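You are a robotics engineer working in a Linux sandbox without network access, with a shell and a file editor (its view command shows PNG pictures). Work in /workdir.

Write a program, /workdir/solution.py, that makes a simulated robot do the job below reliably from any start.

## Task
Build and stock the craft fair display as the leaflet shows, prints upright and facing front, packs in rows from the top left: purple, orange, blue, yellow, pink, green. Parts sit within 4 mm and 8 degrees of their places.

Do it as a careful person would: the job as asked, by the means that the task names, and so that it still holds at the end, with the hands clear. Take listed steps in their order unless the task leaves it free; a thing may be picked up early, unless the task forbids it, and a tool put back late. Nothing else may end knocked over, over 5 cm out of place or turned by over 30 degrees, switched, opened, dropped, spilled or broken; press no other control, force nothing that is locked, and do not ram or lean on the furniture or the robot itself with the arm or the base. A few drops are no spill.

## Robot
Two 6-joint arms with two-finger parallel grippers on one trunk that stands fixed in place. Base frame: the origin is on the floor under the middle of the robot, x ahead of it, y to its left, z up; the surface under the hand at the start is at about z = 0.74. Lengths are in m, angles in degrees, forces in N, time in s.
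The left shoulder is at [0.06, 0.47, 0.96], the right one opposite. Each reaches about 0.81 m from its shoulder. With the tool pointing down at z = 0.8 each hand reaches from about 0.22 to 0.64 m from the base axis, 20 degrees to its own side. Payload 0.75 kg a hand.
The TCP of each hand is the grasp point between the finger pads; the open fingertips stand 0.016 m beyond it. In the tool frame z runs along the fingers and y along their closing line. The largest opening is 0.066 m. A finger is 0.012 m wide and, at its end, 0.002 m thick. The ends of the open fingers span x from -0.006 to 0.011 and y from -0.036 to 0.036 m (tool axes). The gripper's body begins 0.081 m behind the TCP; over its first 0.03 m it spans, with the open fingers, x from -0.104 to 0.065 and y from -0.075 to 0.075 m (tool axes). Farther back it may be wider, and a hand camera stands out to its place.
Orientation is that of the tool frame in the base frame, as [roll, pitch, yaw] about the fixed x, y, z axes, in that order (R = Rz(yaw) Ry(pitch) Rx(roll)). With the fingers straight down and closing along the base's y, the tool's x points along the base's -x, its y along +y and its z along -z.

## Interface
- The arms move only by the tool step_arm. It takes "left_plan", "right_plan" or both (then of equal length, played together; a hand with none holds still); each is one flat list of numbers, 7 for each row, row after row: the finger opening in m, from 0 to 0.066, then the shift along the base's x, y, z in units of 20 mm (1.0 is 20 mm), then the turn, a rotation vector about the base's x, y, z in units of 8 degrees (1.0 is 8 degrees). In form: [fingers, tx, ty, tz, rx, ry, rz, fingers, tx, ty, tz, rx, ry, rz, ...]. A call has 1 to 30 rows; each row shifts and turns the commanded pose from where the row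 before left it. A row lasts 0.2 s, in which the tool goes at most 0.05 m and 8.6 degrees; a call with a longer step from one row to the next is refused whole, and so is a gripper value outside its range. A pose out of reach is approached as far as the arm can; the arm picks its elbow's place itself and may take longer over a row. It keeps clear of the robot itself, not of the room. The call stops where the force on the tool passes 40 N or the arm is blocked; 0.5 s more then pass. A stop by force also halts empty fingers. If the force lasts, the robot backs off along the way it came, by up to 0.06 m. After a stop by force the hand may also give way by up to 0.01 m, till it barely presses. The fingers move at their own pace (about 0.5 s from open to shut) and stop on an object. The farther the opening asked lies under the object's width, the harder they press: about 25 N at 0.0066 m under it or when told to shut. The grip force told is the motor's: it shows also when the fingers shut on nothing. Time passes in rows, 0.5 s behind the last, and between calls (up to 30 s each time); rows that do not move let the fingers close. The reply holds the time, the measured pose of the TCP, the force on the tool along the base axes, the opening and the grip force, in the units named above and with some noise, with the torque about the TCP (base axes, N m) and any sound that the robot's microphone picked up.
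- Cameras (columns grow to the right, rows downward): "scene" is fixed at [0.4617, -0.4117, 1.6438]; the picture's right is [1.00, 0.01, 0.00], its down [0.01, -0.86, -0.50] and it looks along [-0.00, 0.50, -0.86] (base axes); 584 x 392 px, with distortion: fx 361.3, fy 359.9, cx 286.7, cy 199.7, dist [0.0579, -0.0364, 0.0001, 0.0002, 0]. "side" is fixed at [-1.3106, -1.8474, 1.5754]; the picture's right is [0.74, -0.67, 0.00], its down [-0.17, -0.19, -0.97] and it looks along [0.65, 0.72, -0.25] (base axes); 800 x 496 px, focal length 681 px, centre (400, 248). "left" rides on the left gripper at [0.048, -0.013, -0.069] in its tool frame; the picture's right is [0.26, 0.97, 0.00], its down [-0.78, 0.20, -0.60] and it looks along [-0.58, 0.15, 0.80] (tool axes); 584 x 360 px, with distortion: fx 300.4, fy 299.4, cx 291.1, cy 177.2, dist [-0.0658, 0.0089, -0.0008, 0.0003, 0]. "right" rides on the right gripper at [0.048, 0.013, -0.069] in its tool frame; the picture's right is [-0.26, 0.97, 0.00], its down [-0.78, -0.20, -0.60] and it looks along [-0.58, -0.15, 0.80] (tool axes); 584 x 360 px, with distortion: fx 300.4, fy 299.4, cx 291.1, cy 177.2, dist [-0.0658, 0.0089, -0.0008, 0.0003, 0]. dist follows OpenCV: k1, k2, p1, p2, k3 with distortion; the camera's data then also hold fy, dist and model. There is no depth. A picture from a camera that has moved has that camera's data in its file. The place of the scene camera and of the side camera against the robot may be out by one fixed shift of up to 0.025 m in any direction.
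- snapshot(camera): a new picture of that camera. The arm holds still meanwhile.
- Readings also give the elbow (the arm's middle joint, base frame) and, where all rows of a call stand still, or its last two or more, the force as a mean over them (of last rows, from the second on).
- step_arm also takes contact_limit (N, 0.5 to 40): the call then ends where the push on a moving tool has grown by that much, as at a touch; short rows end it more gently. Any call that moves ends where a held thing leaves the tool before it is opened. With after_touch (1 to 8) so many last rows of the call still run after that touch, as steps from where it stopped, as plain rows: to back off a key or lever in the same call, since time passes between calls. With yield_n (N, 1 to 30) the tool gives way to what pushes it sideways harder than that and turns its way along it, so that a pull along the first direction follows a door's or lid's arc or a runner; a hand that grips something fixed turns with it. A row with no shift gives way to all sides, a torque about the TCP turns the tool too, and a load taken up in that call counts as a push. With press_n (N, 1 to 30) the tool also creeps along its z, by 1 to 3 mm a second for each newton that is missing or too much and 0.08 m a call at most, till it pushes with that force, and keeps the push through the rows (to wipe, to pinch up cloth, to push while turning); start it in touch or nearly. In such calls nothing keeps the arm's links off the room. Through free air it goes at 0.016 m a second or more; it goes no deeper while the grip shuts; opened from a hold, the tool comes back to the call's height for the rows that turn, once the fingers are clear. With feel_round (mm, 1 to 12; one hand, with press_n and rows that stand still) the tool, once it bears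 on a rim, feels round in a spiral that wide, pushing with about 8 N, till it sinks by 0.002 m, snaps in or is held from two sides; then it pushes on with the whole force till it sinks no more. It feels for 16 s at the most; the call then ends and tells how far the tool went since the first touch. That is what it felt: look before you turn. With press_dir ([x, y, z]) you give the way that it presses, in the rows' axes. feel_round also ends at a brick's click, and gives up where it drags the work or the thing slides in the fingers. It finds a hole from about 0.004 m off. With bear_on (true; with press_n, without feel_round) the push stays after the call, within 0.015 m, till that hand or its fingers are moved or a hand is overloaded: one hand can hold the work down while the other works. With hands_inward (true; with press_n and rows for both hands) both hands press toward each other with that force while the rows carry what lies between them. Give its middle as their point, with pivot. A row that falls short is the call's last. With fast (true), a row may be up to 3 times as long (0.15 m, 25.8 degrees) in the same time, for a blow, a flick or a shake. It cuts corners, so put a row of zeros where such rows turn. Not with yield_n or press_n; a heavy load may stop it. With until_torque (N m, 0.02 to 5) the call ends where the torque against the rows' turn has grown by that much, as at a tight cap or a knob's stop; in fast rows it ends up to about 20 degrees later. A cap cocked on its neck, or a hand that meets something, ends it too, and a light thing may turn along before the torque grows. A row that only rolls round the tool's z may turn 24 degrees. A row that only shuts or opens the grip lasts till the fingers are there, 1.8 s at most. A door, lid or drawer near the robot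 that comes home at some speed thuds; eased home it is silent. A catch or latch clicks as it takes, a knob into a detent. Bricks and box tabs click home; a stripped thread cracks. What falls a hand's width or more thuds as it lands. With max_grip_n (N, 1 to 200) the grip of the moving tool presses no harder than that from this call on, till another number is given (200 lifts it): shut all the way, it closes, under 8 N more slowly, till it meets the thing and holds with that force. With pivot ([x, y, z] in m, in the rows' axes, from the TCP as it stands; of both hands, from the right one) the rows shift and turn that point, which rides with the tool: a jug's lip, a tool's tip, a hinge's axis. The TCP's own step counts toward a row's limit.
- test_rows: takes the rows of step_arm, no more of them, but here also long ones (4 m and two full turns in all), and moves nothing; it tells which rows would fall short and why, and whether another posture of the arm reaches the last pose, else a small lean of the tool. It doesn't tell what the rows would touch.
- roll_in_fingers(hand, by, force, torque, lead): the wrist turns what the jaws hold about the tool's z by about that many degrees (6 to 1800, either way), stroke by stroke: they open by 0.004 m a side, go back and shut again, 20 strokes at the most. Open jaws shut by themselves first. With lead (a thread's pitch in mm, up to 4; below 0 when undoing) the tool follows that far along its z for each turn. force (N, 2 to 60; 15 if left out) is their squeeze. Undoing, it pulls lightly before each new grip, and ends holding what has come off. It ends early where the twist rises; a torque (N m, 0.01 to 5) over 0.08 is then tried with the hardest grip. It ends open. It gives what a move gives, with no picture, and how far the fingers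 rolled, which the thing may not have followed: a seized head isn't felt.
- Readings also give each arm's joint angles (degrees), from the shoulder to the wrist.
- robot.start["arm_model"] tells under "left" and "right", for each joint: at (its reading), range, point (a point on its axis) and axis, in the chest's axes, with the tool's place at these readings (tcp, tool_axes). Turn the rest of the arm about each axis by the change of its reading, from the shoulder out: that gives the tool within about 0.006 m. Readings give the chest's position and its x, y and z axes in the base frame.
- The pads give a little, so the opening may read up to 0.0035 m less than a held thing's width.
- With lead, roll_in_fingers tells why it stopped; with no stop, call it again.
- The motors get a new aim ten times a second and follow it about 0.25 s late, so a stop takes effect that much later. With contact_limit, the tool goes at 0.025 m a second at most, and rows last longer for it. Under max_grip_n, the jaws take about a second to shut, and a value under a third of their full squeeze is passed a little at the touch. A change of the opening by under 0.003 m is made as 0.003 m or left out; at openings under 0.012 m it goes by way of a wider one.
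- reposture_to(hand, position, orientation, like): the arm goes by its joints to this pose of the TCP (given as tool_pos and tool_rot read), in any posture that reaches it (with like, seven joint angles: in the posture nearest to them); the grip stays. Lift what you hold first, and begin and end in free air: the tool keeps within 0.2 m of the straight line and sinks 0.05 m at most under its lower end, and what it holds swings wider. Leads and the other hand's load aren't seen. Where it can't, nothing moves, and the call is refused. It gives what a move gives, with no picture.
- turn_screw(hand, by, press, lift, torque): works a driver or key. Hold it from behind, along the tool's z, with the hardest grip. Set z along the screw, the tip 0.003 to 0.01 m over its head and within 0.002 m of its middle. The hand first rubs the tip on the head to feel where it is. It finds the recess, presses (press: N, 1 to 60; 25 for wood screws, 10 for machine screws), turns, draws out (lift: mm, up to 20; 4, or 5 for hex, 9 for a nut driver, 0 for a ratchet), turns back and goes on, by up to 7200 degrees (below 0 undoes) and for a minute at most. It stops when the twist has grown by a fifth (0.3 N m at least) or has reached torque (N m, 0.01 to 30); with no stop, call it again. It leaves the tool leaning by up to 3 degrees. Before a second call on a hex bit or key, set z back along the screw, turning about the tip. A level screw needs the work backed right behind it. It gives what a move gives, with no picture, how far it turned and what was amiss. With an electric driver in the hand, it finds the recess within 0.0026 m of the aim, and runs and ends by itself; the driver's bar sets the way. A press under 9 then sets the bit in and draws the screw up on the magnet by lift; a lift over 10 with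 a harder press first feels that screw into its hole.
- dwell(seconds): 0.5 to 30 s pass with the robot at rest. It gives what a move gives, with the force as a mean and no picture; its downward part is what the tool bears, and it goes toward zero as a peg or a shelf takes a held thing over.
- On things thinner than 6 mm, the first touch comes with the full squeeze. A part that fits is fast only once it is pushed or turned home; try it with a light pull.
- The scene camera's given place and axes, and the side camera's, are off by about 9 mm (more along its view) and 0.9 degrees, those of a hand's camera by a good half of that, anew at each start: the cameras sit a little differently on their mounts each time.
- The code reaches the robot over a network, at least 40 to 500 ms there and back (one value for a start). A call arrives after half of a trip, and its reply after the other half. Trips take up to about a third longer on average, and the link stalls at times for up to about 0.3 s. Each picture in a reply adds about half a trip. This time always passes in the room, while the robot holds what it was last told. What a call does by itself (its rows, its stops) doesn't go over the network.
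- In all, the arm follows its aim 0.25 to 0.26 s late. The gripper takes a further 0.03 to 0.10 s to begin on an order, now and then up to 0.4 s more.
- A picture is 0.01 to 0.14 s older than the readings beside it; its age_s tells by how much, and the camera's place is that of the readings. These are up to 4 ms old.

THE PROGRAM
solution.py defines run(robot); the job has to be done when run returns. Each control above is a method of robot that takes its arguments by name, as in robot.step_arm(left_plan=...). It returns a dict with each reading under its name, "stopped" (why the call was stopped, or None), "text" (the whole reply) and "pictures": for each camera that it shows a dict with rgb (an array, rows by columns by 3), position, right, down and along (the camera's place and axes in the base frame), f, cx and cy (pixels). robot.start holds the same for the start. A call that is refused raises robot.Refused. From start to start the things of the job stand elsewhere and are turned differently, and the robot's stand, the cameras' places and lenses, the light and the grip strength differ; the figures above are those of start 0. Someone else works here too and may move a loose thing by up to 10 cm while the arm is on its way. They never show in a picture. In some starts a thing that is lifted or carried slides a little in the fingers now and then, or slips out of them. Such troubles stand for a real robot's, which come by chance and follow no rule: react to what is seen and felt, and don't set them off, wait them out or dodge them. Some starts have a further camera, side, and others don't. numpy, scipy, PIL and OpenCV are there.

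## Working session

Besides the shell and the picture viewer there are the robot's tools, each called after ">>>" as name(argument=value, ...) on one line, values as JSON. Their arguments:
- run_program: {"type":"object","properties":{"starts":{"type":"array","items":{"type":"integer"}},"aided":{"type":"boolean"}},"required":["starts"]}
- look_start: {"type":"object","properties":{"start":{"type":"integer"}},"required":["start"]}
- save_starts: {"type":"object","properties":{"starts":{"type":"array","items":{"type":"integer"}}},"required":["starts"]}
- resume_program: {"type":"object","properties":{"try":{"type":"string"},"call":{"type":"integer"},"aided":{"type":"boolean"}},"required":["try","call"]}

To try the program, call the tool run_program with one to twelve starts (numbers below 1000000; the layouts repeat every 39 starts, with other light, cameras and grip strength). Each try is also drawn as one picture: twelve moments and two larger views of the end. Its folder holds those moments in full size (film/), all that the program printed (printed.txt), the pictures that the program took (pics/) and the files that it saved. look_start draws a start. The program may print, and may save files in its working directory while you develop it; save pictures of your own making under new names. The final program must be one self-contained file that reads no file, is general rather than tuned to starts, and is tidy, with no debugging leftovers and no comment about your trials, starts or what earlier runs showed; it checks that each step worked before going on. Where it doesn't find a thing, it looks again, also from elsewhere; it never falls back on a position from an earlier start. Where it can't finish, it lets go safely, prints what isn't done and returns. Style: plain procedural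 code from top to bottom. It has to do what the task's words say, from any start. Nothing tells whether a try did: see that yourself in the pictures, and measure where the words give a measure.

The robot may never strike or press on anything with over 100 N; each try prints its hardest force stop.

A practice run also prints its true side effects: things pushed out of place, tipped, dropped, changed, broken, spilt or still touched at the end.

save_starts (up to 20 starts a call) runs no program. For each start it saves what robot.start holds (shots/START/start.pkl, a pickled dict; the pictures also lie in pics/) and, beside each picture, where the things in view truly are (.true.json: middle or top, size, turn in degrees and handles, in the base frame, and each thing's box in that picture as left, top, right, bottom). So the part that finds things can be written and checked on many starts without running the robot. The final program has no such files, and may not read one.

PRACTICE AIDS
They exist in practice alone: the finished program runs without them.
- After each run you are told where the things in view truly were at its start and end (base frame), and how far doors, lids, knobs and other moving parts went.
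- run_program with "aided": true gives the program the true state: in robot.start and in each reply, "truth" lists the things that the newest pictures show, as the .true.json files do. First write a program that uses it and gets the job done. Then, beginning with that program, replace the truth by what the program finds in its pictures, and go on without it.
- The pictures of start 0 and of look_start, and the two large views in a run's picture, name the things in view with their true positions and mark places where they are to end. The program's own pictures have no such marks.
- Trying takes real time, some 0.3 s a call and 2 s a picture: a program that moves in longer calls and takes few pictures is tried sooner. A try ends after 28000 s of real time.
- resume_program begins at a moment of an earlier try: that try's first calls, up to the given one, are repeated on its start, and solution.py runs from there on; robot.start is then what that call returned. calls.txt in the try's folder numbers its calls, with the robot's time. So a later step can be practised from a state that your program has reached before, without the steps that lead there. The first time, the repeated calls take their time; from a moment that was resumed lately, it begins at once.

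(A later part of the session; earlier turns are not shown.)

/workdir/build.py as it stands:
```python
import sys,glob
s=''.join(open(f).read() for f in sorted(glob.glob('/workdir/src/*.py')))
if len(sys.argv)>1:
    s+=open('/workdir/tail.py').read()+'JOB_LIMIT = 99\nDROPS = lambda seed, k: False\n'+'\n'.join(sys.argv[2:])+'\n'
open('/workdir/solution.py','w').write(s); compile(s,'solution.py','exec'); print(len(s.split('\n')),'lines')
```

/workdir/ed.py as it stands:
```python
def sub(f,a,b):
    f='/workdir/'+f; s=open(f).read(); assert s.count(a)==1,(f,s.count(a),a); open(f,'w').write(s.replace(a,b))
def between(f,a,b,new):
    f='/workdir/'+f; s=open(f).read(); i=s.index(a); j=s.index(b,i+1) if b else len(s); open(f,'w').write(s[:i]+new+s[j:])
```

```bash
cd /workdir && cat src/80_skill.py src/50_arm.py
```

```text
# ---------------------------------------------------------------- handling

def move(world, touching=()):
    """Play the queued rows. A stop or a lost part is a setback."""
    stopped = play(world, touching)
    for arm in world.arms:
        if arm.part and arm.width < 0.5 * arm.held_width:
            part, arm.grip_width = let_go(arm, 'missing'), None
            raise Setback(f'the {part.name} has slipped out')
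    if stopped:
        raise Setback(f'stopped: {stopped}')


def line_up(world, arm, T, miss, tries=4):
    """Correct the tool toward T till miss() is about 1 or less. Tells whether nothing was in the way."""
    for k in range(tries):
        if miss() < 1 + 0.25 * k:
            break
        was = arm.node.T
        glide(arm, T, 6)
        move(world)
        if k and gap(was, arm.node.T)[0] < 0.15 * (gap(T, arm.node.T)[0] - 3):
            forget_push(arm)
            return False
    return True


def take_hold(arm, part, grip):
    """Note that the part rides on the arm now; the pads have centred it and set it square to them."""
    nominal = inv(grip.T[0] @ frame(PAD))
    slip = to_six(inv(arm.node.T @ frame(PAD)) @ pose_of(part) @ inv(nominal)) * [1, 0, 1, 0, 1, 0]
    part.node, part.state = node(from_six(slip)), 'held'
    part.chain = [arm.node, node(frame(PAD)), part.node, node(nominal)]
    arm.part, arm.held_width = part, arm.width


def let_go(arm, state):
    part, arm.part = arm.part, None
    set_down(part, pose_of(part), state)
    return part


def stand_off(arm, T, width, obstacles, least=BACK):
    """How far behind the grip T the hand is clear, and whether its fingers can open wide there."""
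    backs = np.arange(BACK, 115, 12.0)
    q = joints_for(arm, np.array([drawn_back(T, back) for back in backs]))
    narrow, wide = (room_for(arm, q, obstacles, 18, opening) for opening in (opening_for(width), WIDE_OPEN))
    usable = np.cumprod(np.r_[True, (np.isfinite(posture_cost(q)) & (narrow > 2.5))[1:]])
    k = np.argmax(usable * (100 + narrow + 4 * (wide > 14) - 0.06 * np.abs(backs - least)))
    return backs[k], WIDE_OPEN if wide[k] > 14 else opening_for(width)


def go_empty(world, arm, goal, opening, then=()):
    """Queue a move of an empty hand; its fingers open further only at the end."""
    arm.opening = min(arm.opening, opening)
    travel(world, arm, goal, then)
    arm.opening = opening
    for row in arm.rows[-2:]:
        row[0] = opening / 1000
    pause(arm, 1)


def close_on(world, arm, part, grip):
    """Put the open fingers round the part and shut them. Tells whether they have stopped on it."""
    T, width = pose_of(part) @ grip.lean @ grip.T[0], grip.width[0]
    tips, spare = corners((-5, 10), (0,), (-5, 16)), opening_for(width) - width
    arm.grip_width = width
    set_opening(arm, opening_for(width), 1)
    for aim, step, allowed, tries in [(drawn_back(T, 27), 12, [3, np.clip(spare / 4, 1.2, 2.5), 6], 3),
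                                      (T, 8, [2, min(spare / 5, 1.2), 2], 2 + 2 * bool(grip.sink))]:
        def miss():
            return (np.abs((put(arm.node.T, tips) - put(aim, tips)) @ T[:3, :3]) / allowed).max()

        glide(arm, aim, step)
        move(world)
        if not line_up(world, arm, aim, miss, tries):
            return False
    if grip.sink:
        glide(arm, drawn_back(T, -grip.sink), 3)
        move(world, [arm])
    set_opening(arm, 0, 2)
    move(world, [arm])
    return -4 < arm.width - width < 3 and arm.width > 0.8


def back_off(world, arm):
    """Open the fingers and draw them straight back till they are clear."""
    width, other, arm.grip_width = arm.grip_width, other_arm(world, arm), None
    set_opening(arm, opening_for(width), 2)
    move(world, [arm])
    back = stand_off(arm, arm.node.T, width, standing(world) + swept_by(other, [other.q]))[0]
    glide(arm, drawn_back(arm.node.T, back), 12)
    move(world)


def pick_up(world, plan):
    arm, part, grip = plan.arm, plan.part, plan.grip
    T, lift = pose_of(part) @ grip.lean @ grip.T[0], lift_for(part)
    back, opening = stand_off(arm, T, grip.width[0], standing(world), BACK + 12)
    go_empty(world, arm, joints_for(arm, drawn_back(T, back)), opening, [joints_for(arm, T)])
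    move(world)
    nearby = [p for p in on_table(world) if p.state == 'loose' and p is not part
              and distance_to(p.kind.bulk, put(inv(pose_of(p)) @ T, PAD)) < 180]
    was, m = pose_of(part), look(world, [arm], [part] + nearby)
    if not sees(m, part):
        set_down(part, was, part.state)
        if part.state != 'stored' or not m or refutes(m, part):
            raise Setback(f'the {part.name} is not seen where it was')
    if world.effort < 2 and any(refutes(m, p) for p in nearby):
        raise Setback('something has been moved')
    cost = station_costs(arm, part.kind, grip, pose_of(part), lift, standing(world, part))[0][0]
    if gap(was, pose_of(part))[1] > 30 or cost > 3 * plan.cost + 20:
        raise Setback(f'the {part.name} needs another grip')
    if not close_on(world, arm, part, grip):
        raise Setback(f'the grip on the {part.name} has missed')
    take_hold(arm, part, grip)
    glide(arm, raised(arm.node.T, lift), 8)
    move(world)


def hand_over(world, plan):
    giver, taker, part, grip = plan.arm, other_arm(world, plan.arm), plan.part, plan.taken
    T, meeting = plan.meeting @ grip.T[0], joints_for(giver, plan.meeting @ inv(in_hand(giver)))
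    back, opening = stand_off(taker, T, grip.width[0], standing(world) + swept_by(giver, [meeting]), BACK + 24)
    travel(world, giver, meeting, [meeting])
    go_empty(world, taker, joints_for(taker, drawn_back(T, back)), opening)
    move(world)
    if not sees(look(world, [taker, giver], [part]), part):
        raise Setback(f'the {part.name} is not seen in the hand')
    if gap(plan.meeting, pose_of(part))[1] > 30 or hands_room(giver, held_grip(giver), grip)[0] < 2:
        raise Setback(f'the {part.name} has slid too far to be handed over')
    if not close_on(world, taker, part, grip):
        raise Setback(f'the other hand has missed the {part.name}')
    let_go(giver, 'held')
    take_hold(taker, part, grip)
    back_off(world, giver)


def aim_of(job):
    """The job's goal, shifted as far as what it rests on stands off its own place."""
    shifts = [np.zeros(3)] * (not job.rests_on)
    for under in job.rests_on:
        point, half = job.goal[:3, 3].copy(), under.part.kind.shape.half[1]
        point[1] = np.clip(point[1], *around(under.goal[1, 3], half))
        shifts.append(put(pose_of(under.part) @ inv(under.goal), point) - point)
    return frame(np.mean(shifts, 0) * [1, 1, 0]) @ job.goal


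def way_round(part, goal):
    """Of the part's equal ways round, the pose that is nearest to the goal."""
    return min((pose_of(part) @ spin(2, t) for t in part.kind.turns), key=lambda T: gap(T, goal)[1])


def in_place(part, job):
    points, T = np.vstack([part.kind.seat, part.kind.shape.centre]), way_round(part, job.goal)
    return length(put(T, points) - put(job.goal, points)).max() < 3.8 and gap(T, job.goal)[1] < 7


def watch_post(world, watcher, points, others):
    """A posture from which an empty hand's camera sees the points."""
    for near, far in [(130, 230), (230, 380)]:
        q = find_view(world, watcher, points, near, far, others)
        if q is not None:
            return q
    raise Setback('no place to look from')


def put_in(world, arm, job, way):
    """Lower the held part into its place while the other hand watches, let go, and look how it sits."""
    part, kind, watcher = arm.part, arm.part.kind, other_arm(world, arm)
    supports = [under.part for under in job.rests_on]
    gates = [0] if job.state == 'loose' else kind.gates

    def tool_for(height):
        return raised(aim_of(job), height) @ spin(2, way) @ inv(in_hand(arm))

    def observe(touching=()):
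        was, m = pose_of(part), look(world, [watcher, arm], [part] + supports, touching=touching)
        if gap(was, pose_of(part))[1] > 30:
            raise Setback(f'the {part.name} is held another way round')
        if not touching and any(refutes(m, p) for p in supports):
            raise Setback(f'what the {part.name} is to rest on is not in its place')
        return sees(m, part, 0.55)

    def miss():
        return put(pose_of(part) @ spin(2, -way), kind.seat) - put(aim_of(job), kind.seat)

    def lower(T, touching=()):
        glide(arm, T, 4)
        move(world, touching)

    def come_down():
        """Line the part up on its way down to the first gate. Tells whether nothing was in its way."""
        for height, step, allowed in ((HOVER, 10, 1.6), (11, 4, 2), (5, 4, 0.9)):
            glide(arm, tool_for(gates[0] + height), step)
            move(world)
            if not line_up(world, arm, tool_for(gates[0] + height - 1), lambda: np.abs(miss()[:, :2]).max() / allowed, 3):
                return False
        return True

    def pass_gate(gate):
        nudge = np.zeros(3)
        for radius in (0, 0, 1.5, 0, 2.5):
            T = frame(nudge) @ tool_for(max(gate - 7, -2.5))
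            if radius:
                add_rows(arm, joints_for(arm, frame(radius * turn(Z, np.arange(1, 9) * 60.0) @ X) @ T))
            lower(T, [arm])
            if miss()[:, 2].mean() < max(gate - 4, 1.8):
                return True
            nudge = np.clip(nudge - 0.8 * miss().mean(0) * [1, 1, 0], -3, 3)
        return False

    above = tool_for(gates[0] + HOVER)
    poses = [stand_by(arm, above, standing(world)), above, tool_for(0), drawn_back(tool_for(0), BACK)]
    stops = list(joints_for(arm, np.array(poses)))
    points = put(raised(job.goal, gates[0] + 4), np.vstack([kind.seat, kind.shape.centre]))
    post = watch_post(world, watcher, points, swept_by(arm, stops))
    travel(world, arm, stops[0], stops, post)
    go_empty(world, watcher, post, WIDE_OPEN)
    move(world)
    for attempt in range(4):
        if not observe():
            raise Setback(f'the {part.name} is not seen in the hand')
        if come_down() and all(pass_gate(gate) for gate in gates) and miss()[:, 2].mean() > 1.8:
            lower(tool_for(-2), [arm])
        if observe([arm]) and miss()[:, 2].max() < max(gates[-1] - 4, 2.2) and np.abs(miss()[:, :2]).max() < 4.5:
            break
        forget_push(arm)
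        glide(arm, raised(arm.node.T, gates[0] + HOVER + 6 - miss()[:, 2].min()), 8)
        move(world)
    else:
        raise Setback(f'the {part.name} does not go in')
    if miss()[:, 2].min() > 2.5:
        lower(tool_for(-1), [arm])
    let_go(arm, job.state)
    set_down(part, way_round(part, job.goal), job.state)
    back_off(world, arm)
    m = look(world, [watcher, arm], [part] + supports)
    if job.state != 'loose' and not (sees(m, part, 0.55) and in_place(part, job)):
        raise Setback(f'the {part.name} does not sit right')


def get_clear(world):
    """After a setback: take open fingers off what they are round, and lift what is held clear of the rest."""
    for arm in world.arms:
        arm.rows, arm.plan = [], [arm.q]
    for arm in world.arms:
        if arm.grip_width and not arm.part:
            back_off(world, arm)
    for arm in world.arms:
        if arm.part:
            lifts, room = np.arange(0, 70, 6.0), np.full(12, 10.0)
            close_in(room, arm.part.kind.cloud, frame(lifts[:, None] * Z) @ pose_of(arm.part), standing(world))
            if room.argmax():
                glide(arm, raised(arm.node.T, lifts[room.argmax()] + 6), 8)
                move(world)

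# ---------------------------------------------------------------- the arms: kinematics and their errors
# q is always as the motors read it. The pictures tell where the shoulder stands on the board,
# and how the true joints and the true tool differ from the readings.

SHOULDER, ELBOW, FOREARM, WRIST_TO_TCP = np.array([60, -470, 960]), np.array([59.5, 0, 300]), 300, 199.8
JOINTS = [(2, 0 * Z), (1, 0 * Z), (1, ELBOW), (2, FOREARM * Z), (1, 0 * Z), (2, 0 * Z)]
LOW, HIGH = np.array([-170, -95, 22, -165, 13, -168]), np.array([170, 66, 165, 165, 120, 168])
MOUNTS = {'left': [47.82, -12.71, -69.54, -31.16, -23.97, 72.44], 'right': [47.92, 12.8, -69.62, -25.68, -33.36, 100.79]}
ERROR_SIZES = np.r_[18, 18, 5, 0.15, 0.15, 1.5, spread(1.2, 0.25), 1.5, 1, 1, 3, 2.5, 3, 0.01, 0.3, 0.3, 1, 1, 0.01]
UNMODELLED = np.diag(np.square(spread(0.35, 0.08)))


def links(side, q):
    """The frames of the six joints and of the tool, from the shoulder."""
    frames = [np.eye(4)]
    for j, (axis, step) in enumerate(JOINTS):
        frames.append(frames[-1] @ frame(step) @ spin(axis, q[..., j] * (side if axis == 2 else 1)))
    return frames[1:] + [frames[-1] @ frame(WRIST_TO_TCP * Z)]


def solve_joints(side, T):
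    """Joints that bring the tool to T, from the shoulder; beyond its reach the arm is stretched."""
    wrist = T[..., :3, 3] - WRIST_TO_TCP * T[..., :3, 2]
    upper, crook = length(ELBOW), np.arctan2(ELBOW[0], ELBOW[2])
    bend = np.arccos(np.clip((length(wrist) ** 2 - upper ** 2 - FOREARM ** 2) / (2 * upper * FOREARM), -1, 1))
    lift = (np.arctan2(length(wrist[..., :2]), wrist[..., 2]) - crook
            - np.arctan2(FOREARM * np.sin(bend), upper + FOREARM * np.cos(bend)))
    q1, q2, q3 = np.degrees([np.arctan2(wrist[..., 1], wrist[..., 0]), lift, bend + crook])
    M = spin(1, -q2 - q3) @ spin(2, -q1) @ T
    q4, q5, q6 = np.degrees([np.arctan2(M[..., 1, 2], M[..., 0, 2]), np.arccos(np.clip(M[..., 2, 2], -1, 1)),
                             np.arctan2(M[..., 2, 1], -M[..., 2, 0])])
    return np.stack([side * q1, q2, q3, side * q4, q5, side * q6], -1)


def leverage(side, q):
    """The lever of the hand's weight about each joint, in half metres."""
    frames = links(side, q)
    weight = put(frames[-1], -100 * Z)
    return np.stack([np.cross(F[..., :3, axis], F[..., :3, 3] - weight)[..., 2] * (side if axis == 2 else 1)
                     for F, (axis, _) in zip(frames, JOINTS)], -1) / 500


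def error_model(arm, errors):
    """The errors are those of the shoulder's place, of the tool, of the joints' zeros, and the joints' sag."""
    return dict(side=arm.side, errors=errors, base=arm.first_base @ from_six(errors[:6]), tip=from_six(errors[6:12]),
                rest=np.zeros(6))


def joint_errors(arm, q):
    return arm.errors[12:18] + arm.errors[18:] * leverage(arm.side, q) + arm.rest


def arm_frames(arm, q):
    """Where the upper arm, the forearm and the tool truly are on the board."""
    frames = links(arm.side, q + joint_errors(arm, q))
    return arm.base @ frames[1], arm.base @ frames[2], arm.base @ frames[-1] @ arm.tip


def tool_at(arm, q):
    return arm_frames(arm, q)[2]


def joints_for(arm, T):
    q = solve_joints(arm.side, inv(arm.base) @ T @ inv(arm.tip))
    return q - joint_errors(arm, q - arm.errors[12:18])


def take_pose(arm, T):
    """Take in a reading of the tool's pose in the robot's frame."""
    q = solve_joints(arm.side, inv(arm.shoulder) @ T)
    arm.q, arm.rest = q, arm.rest * np.exp(-length(q - arm.q) / 40)
    arm.node.T = tool_at(arm, q)


def place_arm(arm, base):
    """Begin to learn the arm's errors afresh, from a rough place of its shoulder."""
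    arm.first_base, arm.fixes, arm.cov = base, [], np.diag(ERROR_SIZES ** 2)
    vars(arm).update(error_model(arm, np.zeros(24)))
    arm.node.T = tool_at(arm, arm.q)


def doubt_tool(arm):
    tools = np.array([tool_at(Bag(**error_model(arm, arm.errors + step)), arm.q) for step in 0.01 * np.eye(25, 24)])
    J = to_six(inv(tools[24]) @ tools[:24]).T * 100
    arm.node.T0, arm.node.cov = arm.node.T, J @ arm.cov @ J.T + UNMODELLED


def learn_errors(arm):
    """Keep what a fit has found out about the tool's pose, and fit the arm's errors to all such findings."""
    n, prior = arm.node, np.linalg.inv(arm.node.cov)
    found = np.linalg.inv(np.linalg.inv(n.post) - 0.999 * prior)
    arm.fixes.append((arm.q, inv(n.T), found @ prior @ to_six(inv(n.T) @ n.T0),
                      np.linalg.inv(np.linalg.cholesky(found + UNMODELLED))))
    q, back, shift, weight = map(np.array, zip(*(arm.fixes[:8] + arm.fixes[8:][-60:])))

    def misfit(errors):
        miss = np.einsum('kij,kj->ki', weight, to_six(back @ tool_at(Bag(**error_model(arm, errors)), q)) + shift)
        return np.r_[(miss / (1 + length(miss)[:, None] ** 2 / 25) ** 0.25).ravel(), errors / ERROR_SIZES]

    result = least_squares(misfit, arm.errors, x_scale=ERROR_SIZES, ftol=1e-2, max_nfev=20)
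    vars(arm).update(error_model(arm, result.x), cov=np.linalg.inv(result.jac.T @ result.jac))
    arm.rest = joints_for(arm, n.T) - arm.q


def read_tool(reply, name):
    R = Rotation.from_euler('xyz', reply[name + '_tool_rot'], degrees=True).as_matrix()
    return frame(np.array(reply[name + '_tool_pos']) * 1000, R)


def nearest_turn(columns):
    U, _, V = np.linalg.svd(np.column_stack(columns))
    return U @ V


def read_camera(picture):
    return frame(np.array(picture['position']) * 1000, nearest_turn([picture[k] for k in ('right', 'down', 'along')]))


def make_arm(start, name, side):
    shoulder, model = frame(SHOULDER * [1, side, 1]), start['arm_model'][name]
    tool = frame(np.array(model['tcp']) * 1000 + SHOULDER[2] * Z, nearest_turn(model['tool_axes']))
    q = solve_joints(side, inv(shoulder) @ tool)
    arm = Bag(name=name, side=side, shoulder=shoulder, node=node(tool), q=q, plan=[q], rows=[], part=None, grip_width=None,
              aim=tool, aim_known=False, bias=np.zeros(6), biases=[np.zeros(6)], heading=np.zeros(6), opening=WIDE_OPEN,
              width=start[name + '_width'] * 1000, reading=tool, stated_mounts=[],
              mount=node(from_six(MOUNTS[name]), [3.5, 3.5, 7, 0.4, 0.4, 0.4]))
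    place_arm(arm, shoulder)
    return arm


# ---------------------------------------------------------------- moving
# Rows are queued for each arm and then played together. A joint stays short of its aim by a slack that
# depends on the way it last went, by a droop under the hand's weight, and by a bias that is learned
# from each stop in free air.

SLACK, LOADED_SLACK = np.array([0.13, 0.2, 0.35, 0.12, 0.22, 0.15]), np.array([0, 0.65, 0, 0, 0, 0])
DROOP = np.array([0, -1.25, -0.55, -0.5, -0.6, 0])


def aim_for(arm, q):
    lever = leverage(arm.side, q)
    lead = arm.bias + DROOP * lever + (SLACK + LOADED_SLACK * np.abs(lever)) * arm.heading
    return arm.shoulder @ links(arm.side, q + lead)[-1]


def add_rows(arm, path):
    for k, q in enumerate(path):
        ahead = path[min(k + 1, len(path) - 1)] - arm.plan[-1]
        arm.heading = np.where(np.abs(ahead) > 0.2 * SLACK + 0.1 * LOADED_SLACK, np.sign(ahead), arm.heading)
        aim = aim_for(arm, q)
        shift, swing = aim[:3, 3] - arm.aim[:3, 3], to_six(aim @ inv(arm.aim))[3:]
        n = int(max(length(shift) / 49, length(swing) / 8.5)) + 1
        arm.rows += [[arm.opening / 1000, *(shift / 20 / n), *(swing / 8 / n)]] * n
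        arm.plan += [q] * n
        arm.aim = aim


def pause(arm, rows):
    arm.rows += [[arm.opening / 1000, 0, 0, 0, 0, 0, 0]] * rows
    arm.plan += arm.plan[-1:] * rows


def set_opening(arm, opening, rows=0):
    arm.opening = opening
    pause(arm, rows)


def glide(arm, T, step=12):
    """Queue a straight move of the tool, in rows of about step mm."""
    start = tool_at(arm, arm.plan[-1])
    move = to_six(inv(start) @ T)
    n = int(max(length(move[:3]) / step, length(move[3:]) / 4)) + 1
    path = joints_for(arm, start @ from_six(np.outer(np.arange(1, n + 1) / n, move)))
    add_rows(arm, np.clip(path, LOW - [4, 4, 5, 5, 8, 5], HIGH + [4, 3, 5, 5, 4, 5]))


def forget_push(arm):
    """Drop what the bias has taken up while the tool was held back by something."""
    arm.bias = np.median(arm.biases[-7:], 0)


def play(world, touching=()):
    """Run the queued rows. The arms in touching may bear on something. Gives the reason of a stop, or None."""
    moving = [arm for arm in world.arms if arm.rows]
    count, stopped = max([len(arm.rows) + 1 for arm in moving], default=0), None
    for arm in moving:
        pause(arm, count - len(arm.rows))
    for first in range(0, count, 30):
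        reply = world.robot.step_arm(**{arm.name + '_plan': [float(v) for row in arm.rows[first:first + 30] for v in row]
                                        for arm in moving})
        for arm in world.arms:
            arm.reading, arm.width = read_tool(reply, arm.name), reply[arm.name + '_width'] * 1000
            take_pose(arm, arm.reading)
        stopped = reply['stopped'] or ('out of reach' if 'out of reach' in reply['text'] else None)
        if stopped:
            break
    for arm in world.arms:
        free = arm.rows and all(arm is not other for other in touching)
        if (arm.rows and stopped) or (free and not arm.aim_known):
            forget_push(arm)
            arm.heading = arm.heading * (not stopped)
            arm.aim, arm.aim_known = aim_for(arm, arm.q), not stopped
        elif free:
            miss = gap(arm.node.T, tool_at(arm, arm.plan[-1]))[0]
            arm.bias = np.clip(arm.bias + min(0.7, 8 / (miss + 1)) * (arm.plan[-1] - arm.q), -6, 6)
            arm.biases += [arm.bias] * (miss < 3)
        arm.plan, arm.rows = [arm.q], []
    return stopped
```

```bash
cd /workdir && python build.py dev 'JOB_LIMIT=3' 'DROPS=lambda seed,k: k in (0,1,2)' 'MOST_SETBACKS=5' && cp -r src /tmp/src_ctx2
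```

```text
2555 lines
```

>>> run_program(starts=[45], aided=true)

```text
start 45: the program ran to its end; ended at 6 s after 4 calls; force stops 0; side effects: none; picture: runs/023_start45/film.png
truly, at the start (base frame, m): stepped side middle [0.461, -0.049, 0.831], turned -90.0 degrees; stepped side middle [0.461, -0.097, 0.831], turned -90.0 degrees; slotted shelf middle [0.599, 0.535, 0.75], turned -90.0 degrees; slotted shelf middle [0.385, 0.468, 0.759], turned -90.0 degrees; slotted shelf middle [0.476, 0.55, 0.759], turned 78.0 degrees; navy sign middle [0.53, 0.466, 0.782], turned -90.0 degrees; pink sticker pack middle [0.52, -0.159, 0.781], turned -90.0 degrees; green sticker pack middle [0.33, -0.237, 0.781], turned -90.0 degrees; blue sticker pack middle [0.52, -0.237, 0.781], turned -90.0 degrees; yellow sticker pack middle [0.425, -0.159, 0.781], turned -90.0 degrees; purple sticker pack middle [0.33, -0.159, 0.781], turned -90.0 degrees; orange sticker pack middle [0.425, -0.237, 0.781], turned -90.0 degrees; price tag middle [0.315, 0.286, 0.78], turned -90.0 degrees; purple tester spray middle [0.57, 0.019, 0.799], turned -24.0 degrees; blue mask filter middle [0.69, -0.62, 0.903], its own corners [[0.645, -0.564, 0.903], [0.655, -0.683, 0.903], [0.735, -0.676, 0.903], [0.725, -0.557, 0.903]], 100% lying open; display base middle [0.445, 0.156, 0.755], turned -90.0 degrees
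truly, at the end (base frame, m): stepped side middle [0.461, -0.049, 0.831], turned -90.0 degrees; stepped side middle [0.461, -0.097, 0.831], turned -90.0 degrees; slotted shelf middle [0.599, 0.535, 0.75], turned -90.0 degrees; slotted shelf middle [0.385, 0.468, 0.759], turned -90.0 degrees; slotted shelf middle [0.476, 0.55, 0.759], turned 78.0 degrees; navy sign middle [0.53, 0.466, 0.782], turned -90.0 degrees; pink sticker pack middle [0.52, -0.159, 0.781], turned -90.0 degrees; green sticker pack middle [0.33, -0.237, 0.781], turned -90.0 degrees; blue sticker pack middle [0.52, -0.237, 0.781], turned -90.0 degrees; yellow sticker pack middle [0.425, -0.159, 0.781], turned -90.0 degrees; purple sticker pack middle [0.33, -0.159, 0.781], turned -90.0 degrees; orange sticker pack middle [0.425, -0.237, 0.781], turned -90.0 degrees; price tag middle [0.315, 0.286, 0.78], turned -90.0 degrees; purple tester spray middle [0.57, 0.019, 0.799], turned -24.0 degrees; blue mask filter middle [0.69, -0.62, 0.903], its own corners [[0.645, -0.564, 0.903], [0.655, -0.683, 0.903], [0.735, -0.676, 0.903], [0.725, -0.557, 0.903]], 100% lying open
Traceback (most recent call last):
  File "solution.py", line 2543, in run
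    try: _run(Spy(robot))
         ~~~~^^^^^^^^^^^^
  File "solution.py", line 2419, in run
    build(world, jobs)
    ~~~~~^^^^^^^^^^^^^
  File "solution.py", line 2378, in build
    take_stock(world, jobs, get_bearings(world))
                            ~~~~~~~~~~~~^^^^^^^
  File "solution.py", line 2266, in get_bearings
    calibrate_cameras(world)
    ~~~~~~~~~~~~~~~~~^^^^^^^
  File "solution.py", line 1108, in calibrate_cameras
    play(world)
    ~~~~^^^^^^^
  File "solution.py", line 2487, in play
    r = _play(world, touching)
  File "solution.py", line 923, in play
    arm.biases += [arm.bias] * (miss < 3)
                  ~~~~~~~~~~~^~~~~~~~~~~~
TypeError: can't multiply sequence by non-int of type 'numpy.bool'

sim 6 s, real 9 s, cpu 2 s, from 05:15:34, calls 4, done 0
```

```bash
cd /workdir && python - <<'E'
exec(open('ed.py').read())
sub('src/50_arm.py',"""            arm.biases += [arm.bias] * (miss < 3)
""","""            if miss < 3:
                arm.biases.append(arm.bias)
""")
E
grep -n '\] \* (' src/*.py; python build.py dev 'JOB_LIMIT=3' 'DROPS=lambda seed,k: k in (0,1,2)' 'MOST_SETBACKS=5'
```

```text
src/20_shape.py:92:               p=e[:, :3] + share[:, None] * (e[:, 3:6] - e[:, :3]), along=unit(e[:, 3:6] - e[:, :3]),
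src/50_arm.py:18:        frames.append(frames[-1] @ frame(step) @ spin(axis, q[..., j] * (side if axis == 2 else 1)))
src/50_arm.py:40:    return np.stack([np.cross(F[..., :3, axis], F[..., :3, 3] - weight)[..., 2] * (side if axis == 2 else 1)
src/80_skill.py:143:    shifts = [np.zeros(3)] * (not job.rests_on)
2556 lines
```

>>> run_program(starts=[45], aided=true)

```text
start 45: the program ran to its end; ended at 254 s after 89 calls; force stops 0; side effects: none; picture: runs/024_start45/film.png
truly, at the start (base frame, m): stepped side middle [0.461, -0.049, 0.831], turned -90.0 degrees; stepped side middle [0.461, -0.097, 0.831], turned -90.0 degrees; slotted shelf middle [0.599, 0.535, 0.75], turned -90.0 degrees; slotted shelf middle [0.385, 0.468, 0.759], turned -90.0 degrees; slotted shelf middle [0.476, 0.55, 0.759], turned 78.0 degrees; navy sign middle [0.53, 0.466, 0.782], turned -90.0 degrees; pink sticker pack middle [0.52, -0.159, 0.781], turned -90.0 degrees; green sticker pack middle [0.33, -0.237, 0.781], turned -90.0 degrees; blue sticker pack middle [0.52, -0.237, 0.781], turned -90.0 degrees; yellow sticker pack middle [0.425, -0.159, 0.781], turned -90.0 degrees; purple sticker pack middle [0.33, -0.159, 0.781], turned -90.0 degrees; orange sticker pack middle [0.425, -0.237, 0.781], turned -90.0 degrees; price tag middle [0.315, 0.286, 0.78], turned -90.0 degrees; purple tester spray middle [0.57, 0.019, 0.799], turned -24.0 degrees; blue mask filter middle [0.69, -0.62, 0.903], its own corners [[0.645, -0.564, 0.903], [0.655, -0.683, 0.903], [0.735, -0.676, 0.903], [0.725, -0.557, 0.903]], 100% lying open; display base middle [0.445, 0.156, 0.755], turned -90.0 degrees
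truly, at the end (base frame, m): stepped side middle [0.505, 0.11, 0.765], turned 17.0 degrees; stepped side middle [0.461, -0.097, 0.831], turned -90.0 degrees; slotted shelf middle [0.599, 0.535, 0.75], turned -90.0 degrees; slotted shelf middle [0.385, 0.468, 0.759], turned -90.0 degrees; slotted shelf middle [0.476, 0.55, 0.759], turned 78.0 degrees; navy sign middle [0.53, 0.466, 0.782], turned -90.0 degrees; pink sticker pack middle [0.52, -0.159, 0.781], turned -90.0 degrees; green sticker pack middle [0.33, -0.237, 0.781], turned -90.0 degrees; blue sticker pack middle [0.52, -0.237, 0.781], turned -90.0 degrees; yellow sticker pack middle [0.425, -0.159, 0.781], turned -90.0 degrees; purple sticker pack middle [0.33, -0.159, 0.781], turned -90.0 degrees; orange sticker pack middle [0.425, -0.237, 0.781], turned -90.0 degrees; price tag middle [0.315, 0.286, 0.78], turned -90.0 degrees; purple tester spray middle [0.57, 0.019, 0.799], turned -24.0 degrees; display base middle [0.445, 0.156, 0.755], turned -90.0 degrees; blue mask filter middle [0.69, -0.62, 0.903], its own corners [[0.645, -0.564, 0.903], [0.655, -0.683, 0.903], [0.735, -0.676, 0.903], [0.725, -0.557, 0.903]], 100% lying open
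left side: the side 1 has slipped out
left side: the side 1 is not seen where it was
left side: the side 1 is not seen where it was
left side: the side 1 is not seen where it was
left side: the side 1 is not seen where it was
Not done: left side, right side, bottom shelf, middle shelf, top shelf, sign, purple pack, orange pack, blue pack, yellow pack, pink pack, green pack, tester spray, price tag
sim 254 s, real 371 s, cpu 110 s, from 05:16:31, calls 88, done 0
```

```bash
cd /workdir && cat lg.sh; grep -v 'play n' runs/024_start45/log.txt | cut -c1-230 | sed -n 20,120p
```

```text
#!/bin/bash
# lg.sh run from to [play]
f=$(ls -d /workdir/runs/$1* | head -1)/log.txt
if [ -z "$4" ]; then awk -v a=$2 -v b=$3 '$1>=a && $1<=b' $f | grep -v "play n" | cut -c1-175; else awk -v a=$2 -v b=$3 '$1>=a && $1<=b' $f | cut -c1-175; fi
  74.9 WILL DROP side 1 ['left', 3, 5.0]
  74.9 PUT_IN left lean0 sink0 w6 p[ 9  0 70] a[ 0.71  0.   -0.7 ] c[0.7  0.   0.71] to [ 0. 85.  3.] real 119
  74.9   SHORT left 1.3
  79.1   STOPPED DEV DROP
  79.1 SETBACK in put_in the side 1 has slipped out
  79.1 SETBACK in do_job the side 1 has slipped out
  79.1 GET_CLEAR  real 124
  79.1 TAKE_STOCK
  82.2   look#8 n30 0.2s known 0.83/427 l [ 0.5 -0.1  0.5  0.1  0.   0. ]
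  82.2   look#9 n31 0.2s known 0.83/594 r [-0.3 -0.1 -0.1  0.  -0.  -0. ]
  85.8   look#10 n33 0.2s known 0.91/405 l [ 0.2 -0.2  0.1  0.  -0.   0.1]
  85.8   look#11 n34 0.2s known 0.85/640 r [ 0.2  0.  -0.1 -0.2 -0.  -0.1]
  85.8 LOOK_ROUND side 1 real 137
  91.3   look#12 n36 0.2s known 0.76/419 l [ 0.3  0.   0.6  0.2  0.  -0. ]
  94.5   look#13 n38 0.2s known 0.83/515 l [ 0.2  0.1  0.2  0.   0.1 -0. ]
  99.2   look#14 n40 0.2s known 0.83/477 l [-0.7  0.6 -0.3  0.1 -0.  -0. ]
 101.8   look#15 n42 0.2s known 0.87/529 l [-0.3 -0.1 -0.5 -0.   0.  -0. ]
 109.9   look#16 n45 0.2s known 0.75/583 r [-0.5 -0.5 -0.2 -0.  -0.1 -0.1]
 112.5   look#17 n47 0.2s known 0.81/377 r [-0.4 -0.2  0.4 -0.  -0.  -0. ]
 119.3   look#18 n49 0.2s known 0.80/483 r [ 0.   0.5 -0.1  0.1  0.   0.1]
 123.6   look#19 n51 0.2s known 0.82/654 r [-0.5  0.6 -0.2  0.  -0.1 -0. ]
 123.6   stock 30s [('pack 1', 'stored', 'purple'), ('pack 2', 'stored', 'green'), ('pack 3', 'stored', 'yellow'), ('pack 4', 'stored', 'orange'), ('pack 5', 'stored', 'pink'), ('pack 6', 'stored', 'blue')]
 123.6         side 1 loose [  24.9 -118.    16.7] [-102.   -89.9 -127.5]
 123.6         shelf 1 loose [ 31.2 394.7   0.3] [  0.1   0.1 168. ]
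 123.6         shelf 2 loose [-60.4 313.3   1.1] [0.8 0.7 0.1]
 123.6         shelf 3 loose [142.6 379.    2. ] [89.8  0.1  0.2]
 123.6         spray loose [ 118.5 -134.2   -0.3] [  0.1  -0.1 -23.5]
 123.6 DO_JOB left side real 210
 123.6 PICK_UP side 1 left cost 22.1 lean0 sink9 w47 p[-10 -12  24] a[0. 1. 0.] c[ 1. -0.  0.] real 212
 157.1   look#20 n53 1.0s known 0.86/434 l [-0.3  0.  -0.2  0.2 -0.2  0. ]
 157.1        side 1 loose 0.00/0 at [  24.9 -118.    16.7  -88.4   20.   -20.1] moved [0. 0. 0. 0. 0. 0.]
 157.1        spray loose 0.00/0 at [ 118.5 -134.2   -0.3   -0.1    0.2  -23.5] moved [0. 0. 0. 0. 0. 0.]
 157.1 SETBACK in pick_up the side 1 is not seen where it was
 157.1 SETBACK in do_job the side 1 is not seen where it was
 157.1 GET_CLEAR  real 244
 157.1 TAKE_STOCK
 161.1   look#21 n55 0.2s known 0.98/377 l [ 0.2 -0.1  0.1  0.  -0.   0. ]
 161.1   look#22 n56 0.3s known 0.94/907 r [-0.9  0.5 -0.2 -0.  -0.2 -0. ]
 167.4   look#23 n58 0.2s known 0.98/316 l [ 0.3  0.3 -0.5  0.1  0.  -0.1]
 167.4   look#24 n59 0.2s known 0.89/685 r [-0.4  0.5 -0.   0.1 -0.1 -0. ]
 172.1   look#25 n61 0.2s known 0.91/720 r [ 0.1  0.4  0.2 -0.  -0.1 -0. ]
 172.1   stock 8s []
 172.1         side 1 loose [  24.8 -118.1   16.9] [-179.6  -89.8  154.7]
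 172.1         shelf 1 loose [ 30.8 393.7   0.6] [  0.    0.1 168. ]
 172.1         shelf 2 loose [-61.9 312.    1.4] [5.1 0.1 0.1]
 172.1         shelf 3 loose [142.6 379.    1.9] [89.7  0.   0.2]
 172.1         spray loose [ 118.3 -133.7   -0.4] [  0.3   0.1 -24.5]
 172.1 DO_JOB left side real 272
 172.1 PICK_UP side 1 left cost 22.0 lean0 sink9 w47 p[-10 -12  24] a[0. 1. 0.] c[ 1. -0.  0.] real 274
 185.0   look#26 n63 0.9s known 0.84/431 l [-0.4 -0.4  0.1  0.1 -0.1  0.1]
 185.0        side 1 loose 0.00/0 at [  24.8 -118.1   16.9  -88.6   20.2  -20.1] moved [0. 0. 0. 0. 0. 0.]
 185.0        spray loose 0.00/0 at [ 118.3 -133.7   -0.4    0.2    0.3  -24.5] moved [0. 0. 0. 0. 0. 0.]
 185.0 SETBACK in pick_up the side 1 is not seen where it was
 185.0 SETBACK in do_job the side 1 is not seen where it was
 185.0 GET_CLEAR  real 288
 185.0 TAKE_STOCK
 190.1   look#27 n65 0.2s known 0.97/365 l [ 0.2 -0.2 -0.2  0.  -0.   0.1]
 190.1   look#28 n66 0.2s known 0.89/688 r [ 0.1  0.4  0.2 -0.  -0.1 -0. ]
 195.4   look#29 n68 0.2s known 0.87/228 l [0.4 0.1 0.  0.1 0.  0. ]
 195.4   look#30 n69 0.3s known 0.92/812 r [-0.4  0.2 -0.2  0.1  0.   0. ]
 195.4   stock 6s []
 195.4         side 1 loose [  24.6 -118.1   17. ] [-134.5  -89.8 -160.2]
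 195.4         shelf 1 loose [ 30.8 394.    0.3] [ -0.2   0.3 168. ]
 195.4         shelf 2 loose [-59.7 311.4   1.6] [-1.6 -0.3  0. ]
 195.4         shelf 3 loose [142.7 379.1   1.7] [89.6  0.   0.3]
 195.4         spray loose [ 118.7 -133.5   -0.9] [  0.1   0.  -25.2]
 195.4 DO_JOB left side real 308
 195.4 PICK_UP side 1 left cost 22.0 lean0 sink9 w47 p[-10 -12  24] a[0. 1. 0.] c[ 1. -0.  0.] real 309
 205.5   look#31 n71 1.0s known 0.84/429 l [-0.2 -0.3 -0.   0.1 -0.1  0.1]
 205.5        side 1 loose 0.00/0 at [  24.6 -118.1   17.   -88.5   20.1  -20.2] moved [0. 0. 0. 0. 0. 0.]
 205.5        spray loose 0.00/0 at [ 118.7 -133.5   -0.9    0.1    0.1  -25.2] moved [0. 0. 0. 0. 0. 0.]
 205.5 SETBACK in pick_up the side 1 is not seen where it was
 205.5 SETBACK in do_job the side 1 is not seen where it was
 205.5 GET_CLEAR  real 318
 205.5 TAKE_STOCK
 210.1   look#32 n73 0.2s known 0.97/417 l [-0.   0.1 -0.1  0.1  0.   0. ]
 210.1   look#33 n74 0.3s known 0.92/779 r [-0.3  0.2  0.2  0.1 -0.  -0. ]
 215.0   look#34 n76 0.3s known 0.94/574 r [-0.1  0.6 -0.2  0.  -0.1 -0. ]
 218.3   look#35 n78 0.3s known 0.93/758 r [-0.1  0.4 -0.   0.1 -0.   0. ]
 218.3   stock 7s []
 218.3         side 1 loose [  24.7 -118.1   17. ] [-122.9  -90.  -148.5]
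 218.3         shelf 1 loose [ 30.8 394.7   0.2] [ -0.6   0.1 168.1]
 218.3         shelf 2 loose [-62.1 312.1   1.6] [5.5 0.2 0.2]
 218.3         shelf 3 loose [142.7 379.3   1.8] [89.7  0.   0.2]
 218.3         spray loose [ 118.5 -133.5   -0.4] [  0.1   0.3 -25. ]
 218.3 DO_JOB left side real 337
 218.3 PICK_UP side 1 left cost 21.9 lean0 sink9 w47 p[-10 -12  24] a[0. 1. 0.] c[ 1. -0.  0.] real 338
 227.3   look#36 n80 1.0s known 0.83/430 l [-0.3 -0.3 -0.2  0.1 -0.1  0. ]
 227.3        side 1 loose 0.00/0 at [  24.7 -118.1   17.   -88.4   20.1  -20.1] moved [0. 0. 0. 0. 0. 0.]
 227.3        spray loose 0.00/0 at [ 118.5 -133.5   -0.4    0.3    0.   -25. ] moved [0. 0. 0. 0. 0. 0.]
 227.3 SETBACK in pick_up the side 1 is not seen where it was
 227.3 SETBACK in do_job the side 1 is not seen where it was
 227.3 GET_CLEAR  real 345
 227.3 TAKE_STOCK
 234.3   look#37 n82 0.2s known 0.98/379 l [-0.3 -0.1  0.3  0.  -0.1  0.1]
 234.3   look#38 n83 0.3s known 0.92/565 r [-0.1  0.3  0.4  0.  -0.1 -0. ]
 243.6   look#39 n86 0.2s known 0.95/157 l [ 0.2  0.3 -0.2 -0.   0.  -0. ]
 243.6   look#40 n87 0.2s known 0.88/663 r [-0.1  0.7  0.  -0.  -0.1 -0. ]
 243.6   stock 6s []
 243.6         side 1 loose [  25.  -117.8   16.4] [ -82.6  -89.9 -108.2]
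 243.6         shelf 1 loose [ 30.6 393.8   0.9] [  0.1   0.3 168. ]
```

View /workdir/runs/024_start45/film.png

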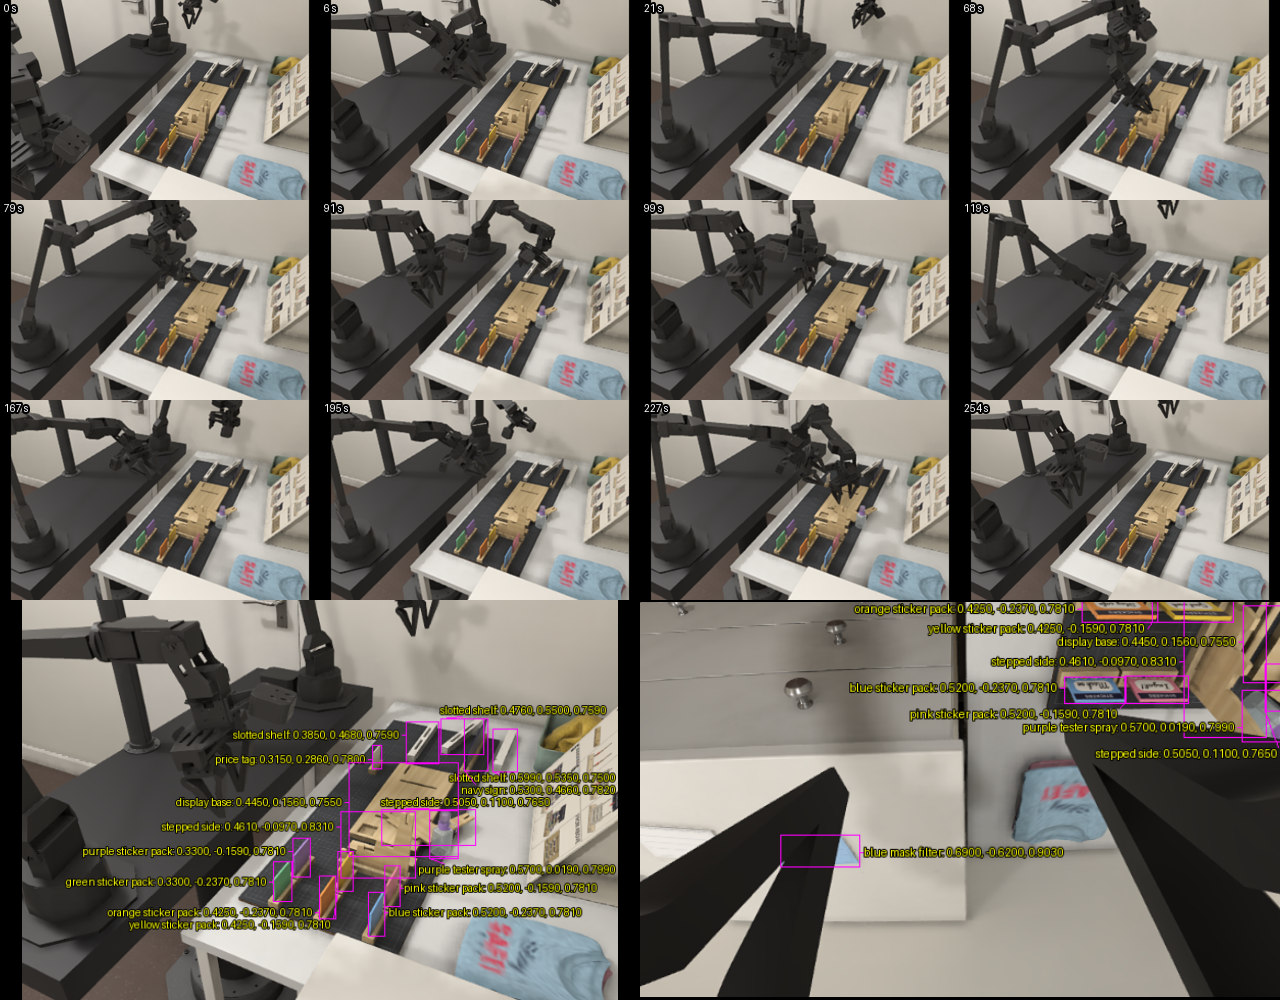

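```bash
cd /workdir && cat rl.py; OMP_NUM_THREADS=1 python rl.py 024_start45 '[20,26]' 2 1.1; ./lg.sh 024_start45 123 158 p
```

```text
# helpers for logged runs
exec(open('/workdir/dev.py').read()); exec(src('10','20','30','40','50','60','70','8','90'))
import os
if os.path.exists('/tmp/kinds.pkl') and os.path.getmtime('/tmp/kinds.pkl')>os.path.getmtime('/workdir/src/30_kit.py'): K=pickle.load(open('/tmp/kinds.pkl','rb'))
else: K=part_kinds(); pickle.dump(K,open('/tmp/kinds.pkl','wb'))
part_kinds=lambda:K
ST=pickle.load(open('/workdir/shots/0/start.pkl','rb'))
def run_dir(r): return sorted(glob.glob(f'/workdir/runs/{r}*'))[0]
def data(r): return pickle.load(open(run_dir(r)+'/data.pkl','rb'))
def world_at(d,k,when='after'):
    s=pickle.loads(d['looks'][k][when]); w=make_world(Bag(start=ST))
    w.base=node(s.get('base',np.eye(4)))
    for p,sp in zip(w.parts,s['parts']): vars(p).update(sp)
    for a,sa in zip(w.arms,s['arms']): vars(a).update(sa); a.part=next((p for p in w.parts if p.name==sa['part']),None)
    return w
def pic_view(d,i,w):
    n,name,png,lens,q,width=d['pics'][i]; arm=w.arms[name=='right']
    v=Bag(rgb=cv2.imdecode(png,cv2.IMREAD_COLOR).astype(np.float32),lens=lens,chain=[arm.node,arm.mount],arm=arm,q=q,width=width); v.items=table_items(w)+arm_items(w,arm); return v
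def look_views(d,k,when='after'):
    w=world_at(d,k,when); return w,[pic_view(d,i,w) for i in d['looks'][k]['pics']]
if __name__=='__main__' and sys.argv[0].endswith('rl.py'):
    d=data(sys.argv[1]); ims=[];lab=[]
    for k in eval(sys.argv[2]):
        w,vs=look_views(d,k,sys.argv[5] if len(sys.argv)>5 else 'after')
        for v in vs: ims.append(draw(v,float(sys.argv[4]) if len(sys.argv)>4 else 1.3)); lab.append(f'{k} {v.arm.name}')
    montage(ims,int(sys.argv[3]),'/workdir/v/m.png',1,lab)
 123.6     play n50 r 15 at [ -99.2 -210.6  199. ] miss [ 0.4 -0.8  0.8] dq [ 0.09 -0.1   0.07  0.69  0.25 -0.34] w 66.0 F [ 1.  5. -4.]
 123.6   look#19 n51 0.2s known 0.82/654 r [-0.5  0.6 -0.2  0.  -0.1 -0. ]
 123.6   stock 30s [('pack 1', 'stored', 'purple'), ('pack 2', 'stored', 'green'), ('pack 3', 'stored', 'yellow'), ('pack 4', 'stored', 'orange'), ('pack 5', 'stored', 'pink')
 123.6         side 1 loose [  24.9 -118.    16.7] [-102.   -89.9 -127.5]
 123.6         shelf 1 loose [ 31.2 394.7   0.3] [  0.1   0.1 168. ]
 123.6         shelf 2 loose [-60.4 313.3   1.1] [0.8 0.7 0.1]
 123.6         shelf 3 loose [142.6 379.    2. ] [89.8  0.1  0.2]
 123.6         spray loose [ 118.5 -134.2   -0.3] [  0.1  -0.1 -23.5]
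 123.6 DO_JOB left side real 210
 123.6 PICK_UP side 1 left cost 22.1 lean0 sink9 w47 p[-10 -12  24] a[0. 1. 0.] c[ 1. -0.  0.] real 212
 157.1     play n52 l 28 at [ 26.  -91.   88.9] miss [ 3.5 -0.2  1.1] dq [-0.42  0.58 -1.34  0.59  0.48 -0.46] w 65.8 F [-9.8  8.6  0.6]
 157.1   look#20 n53 1.0s known 0.86/434 l [-0.3  0.  -0.2  0.2 -0.2  0. ]
 157.1        side 1 loose 0.00/0 at [  24.9 -118.    16.7  -88.4   20.   -20.1] moved [0. 0. 0. 0. 0. 0.]
 157.1        spray loose 0.00/0 at [ 118.5 -134.2   -0.3   -0.1    0.2  -23.5] moved [0. 0. 0. 0. 0. 0.]
 157.1 SETBACK in pick_up the side 1 is not seen where it was
 157.1 SETBACK in do_job the side 1 is not seen where it was
 157.1 GET_CLEAR  real 244
 157.1 TAKE_STOCK
```

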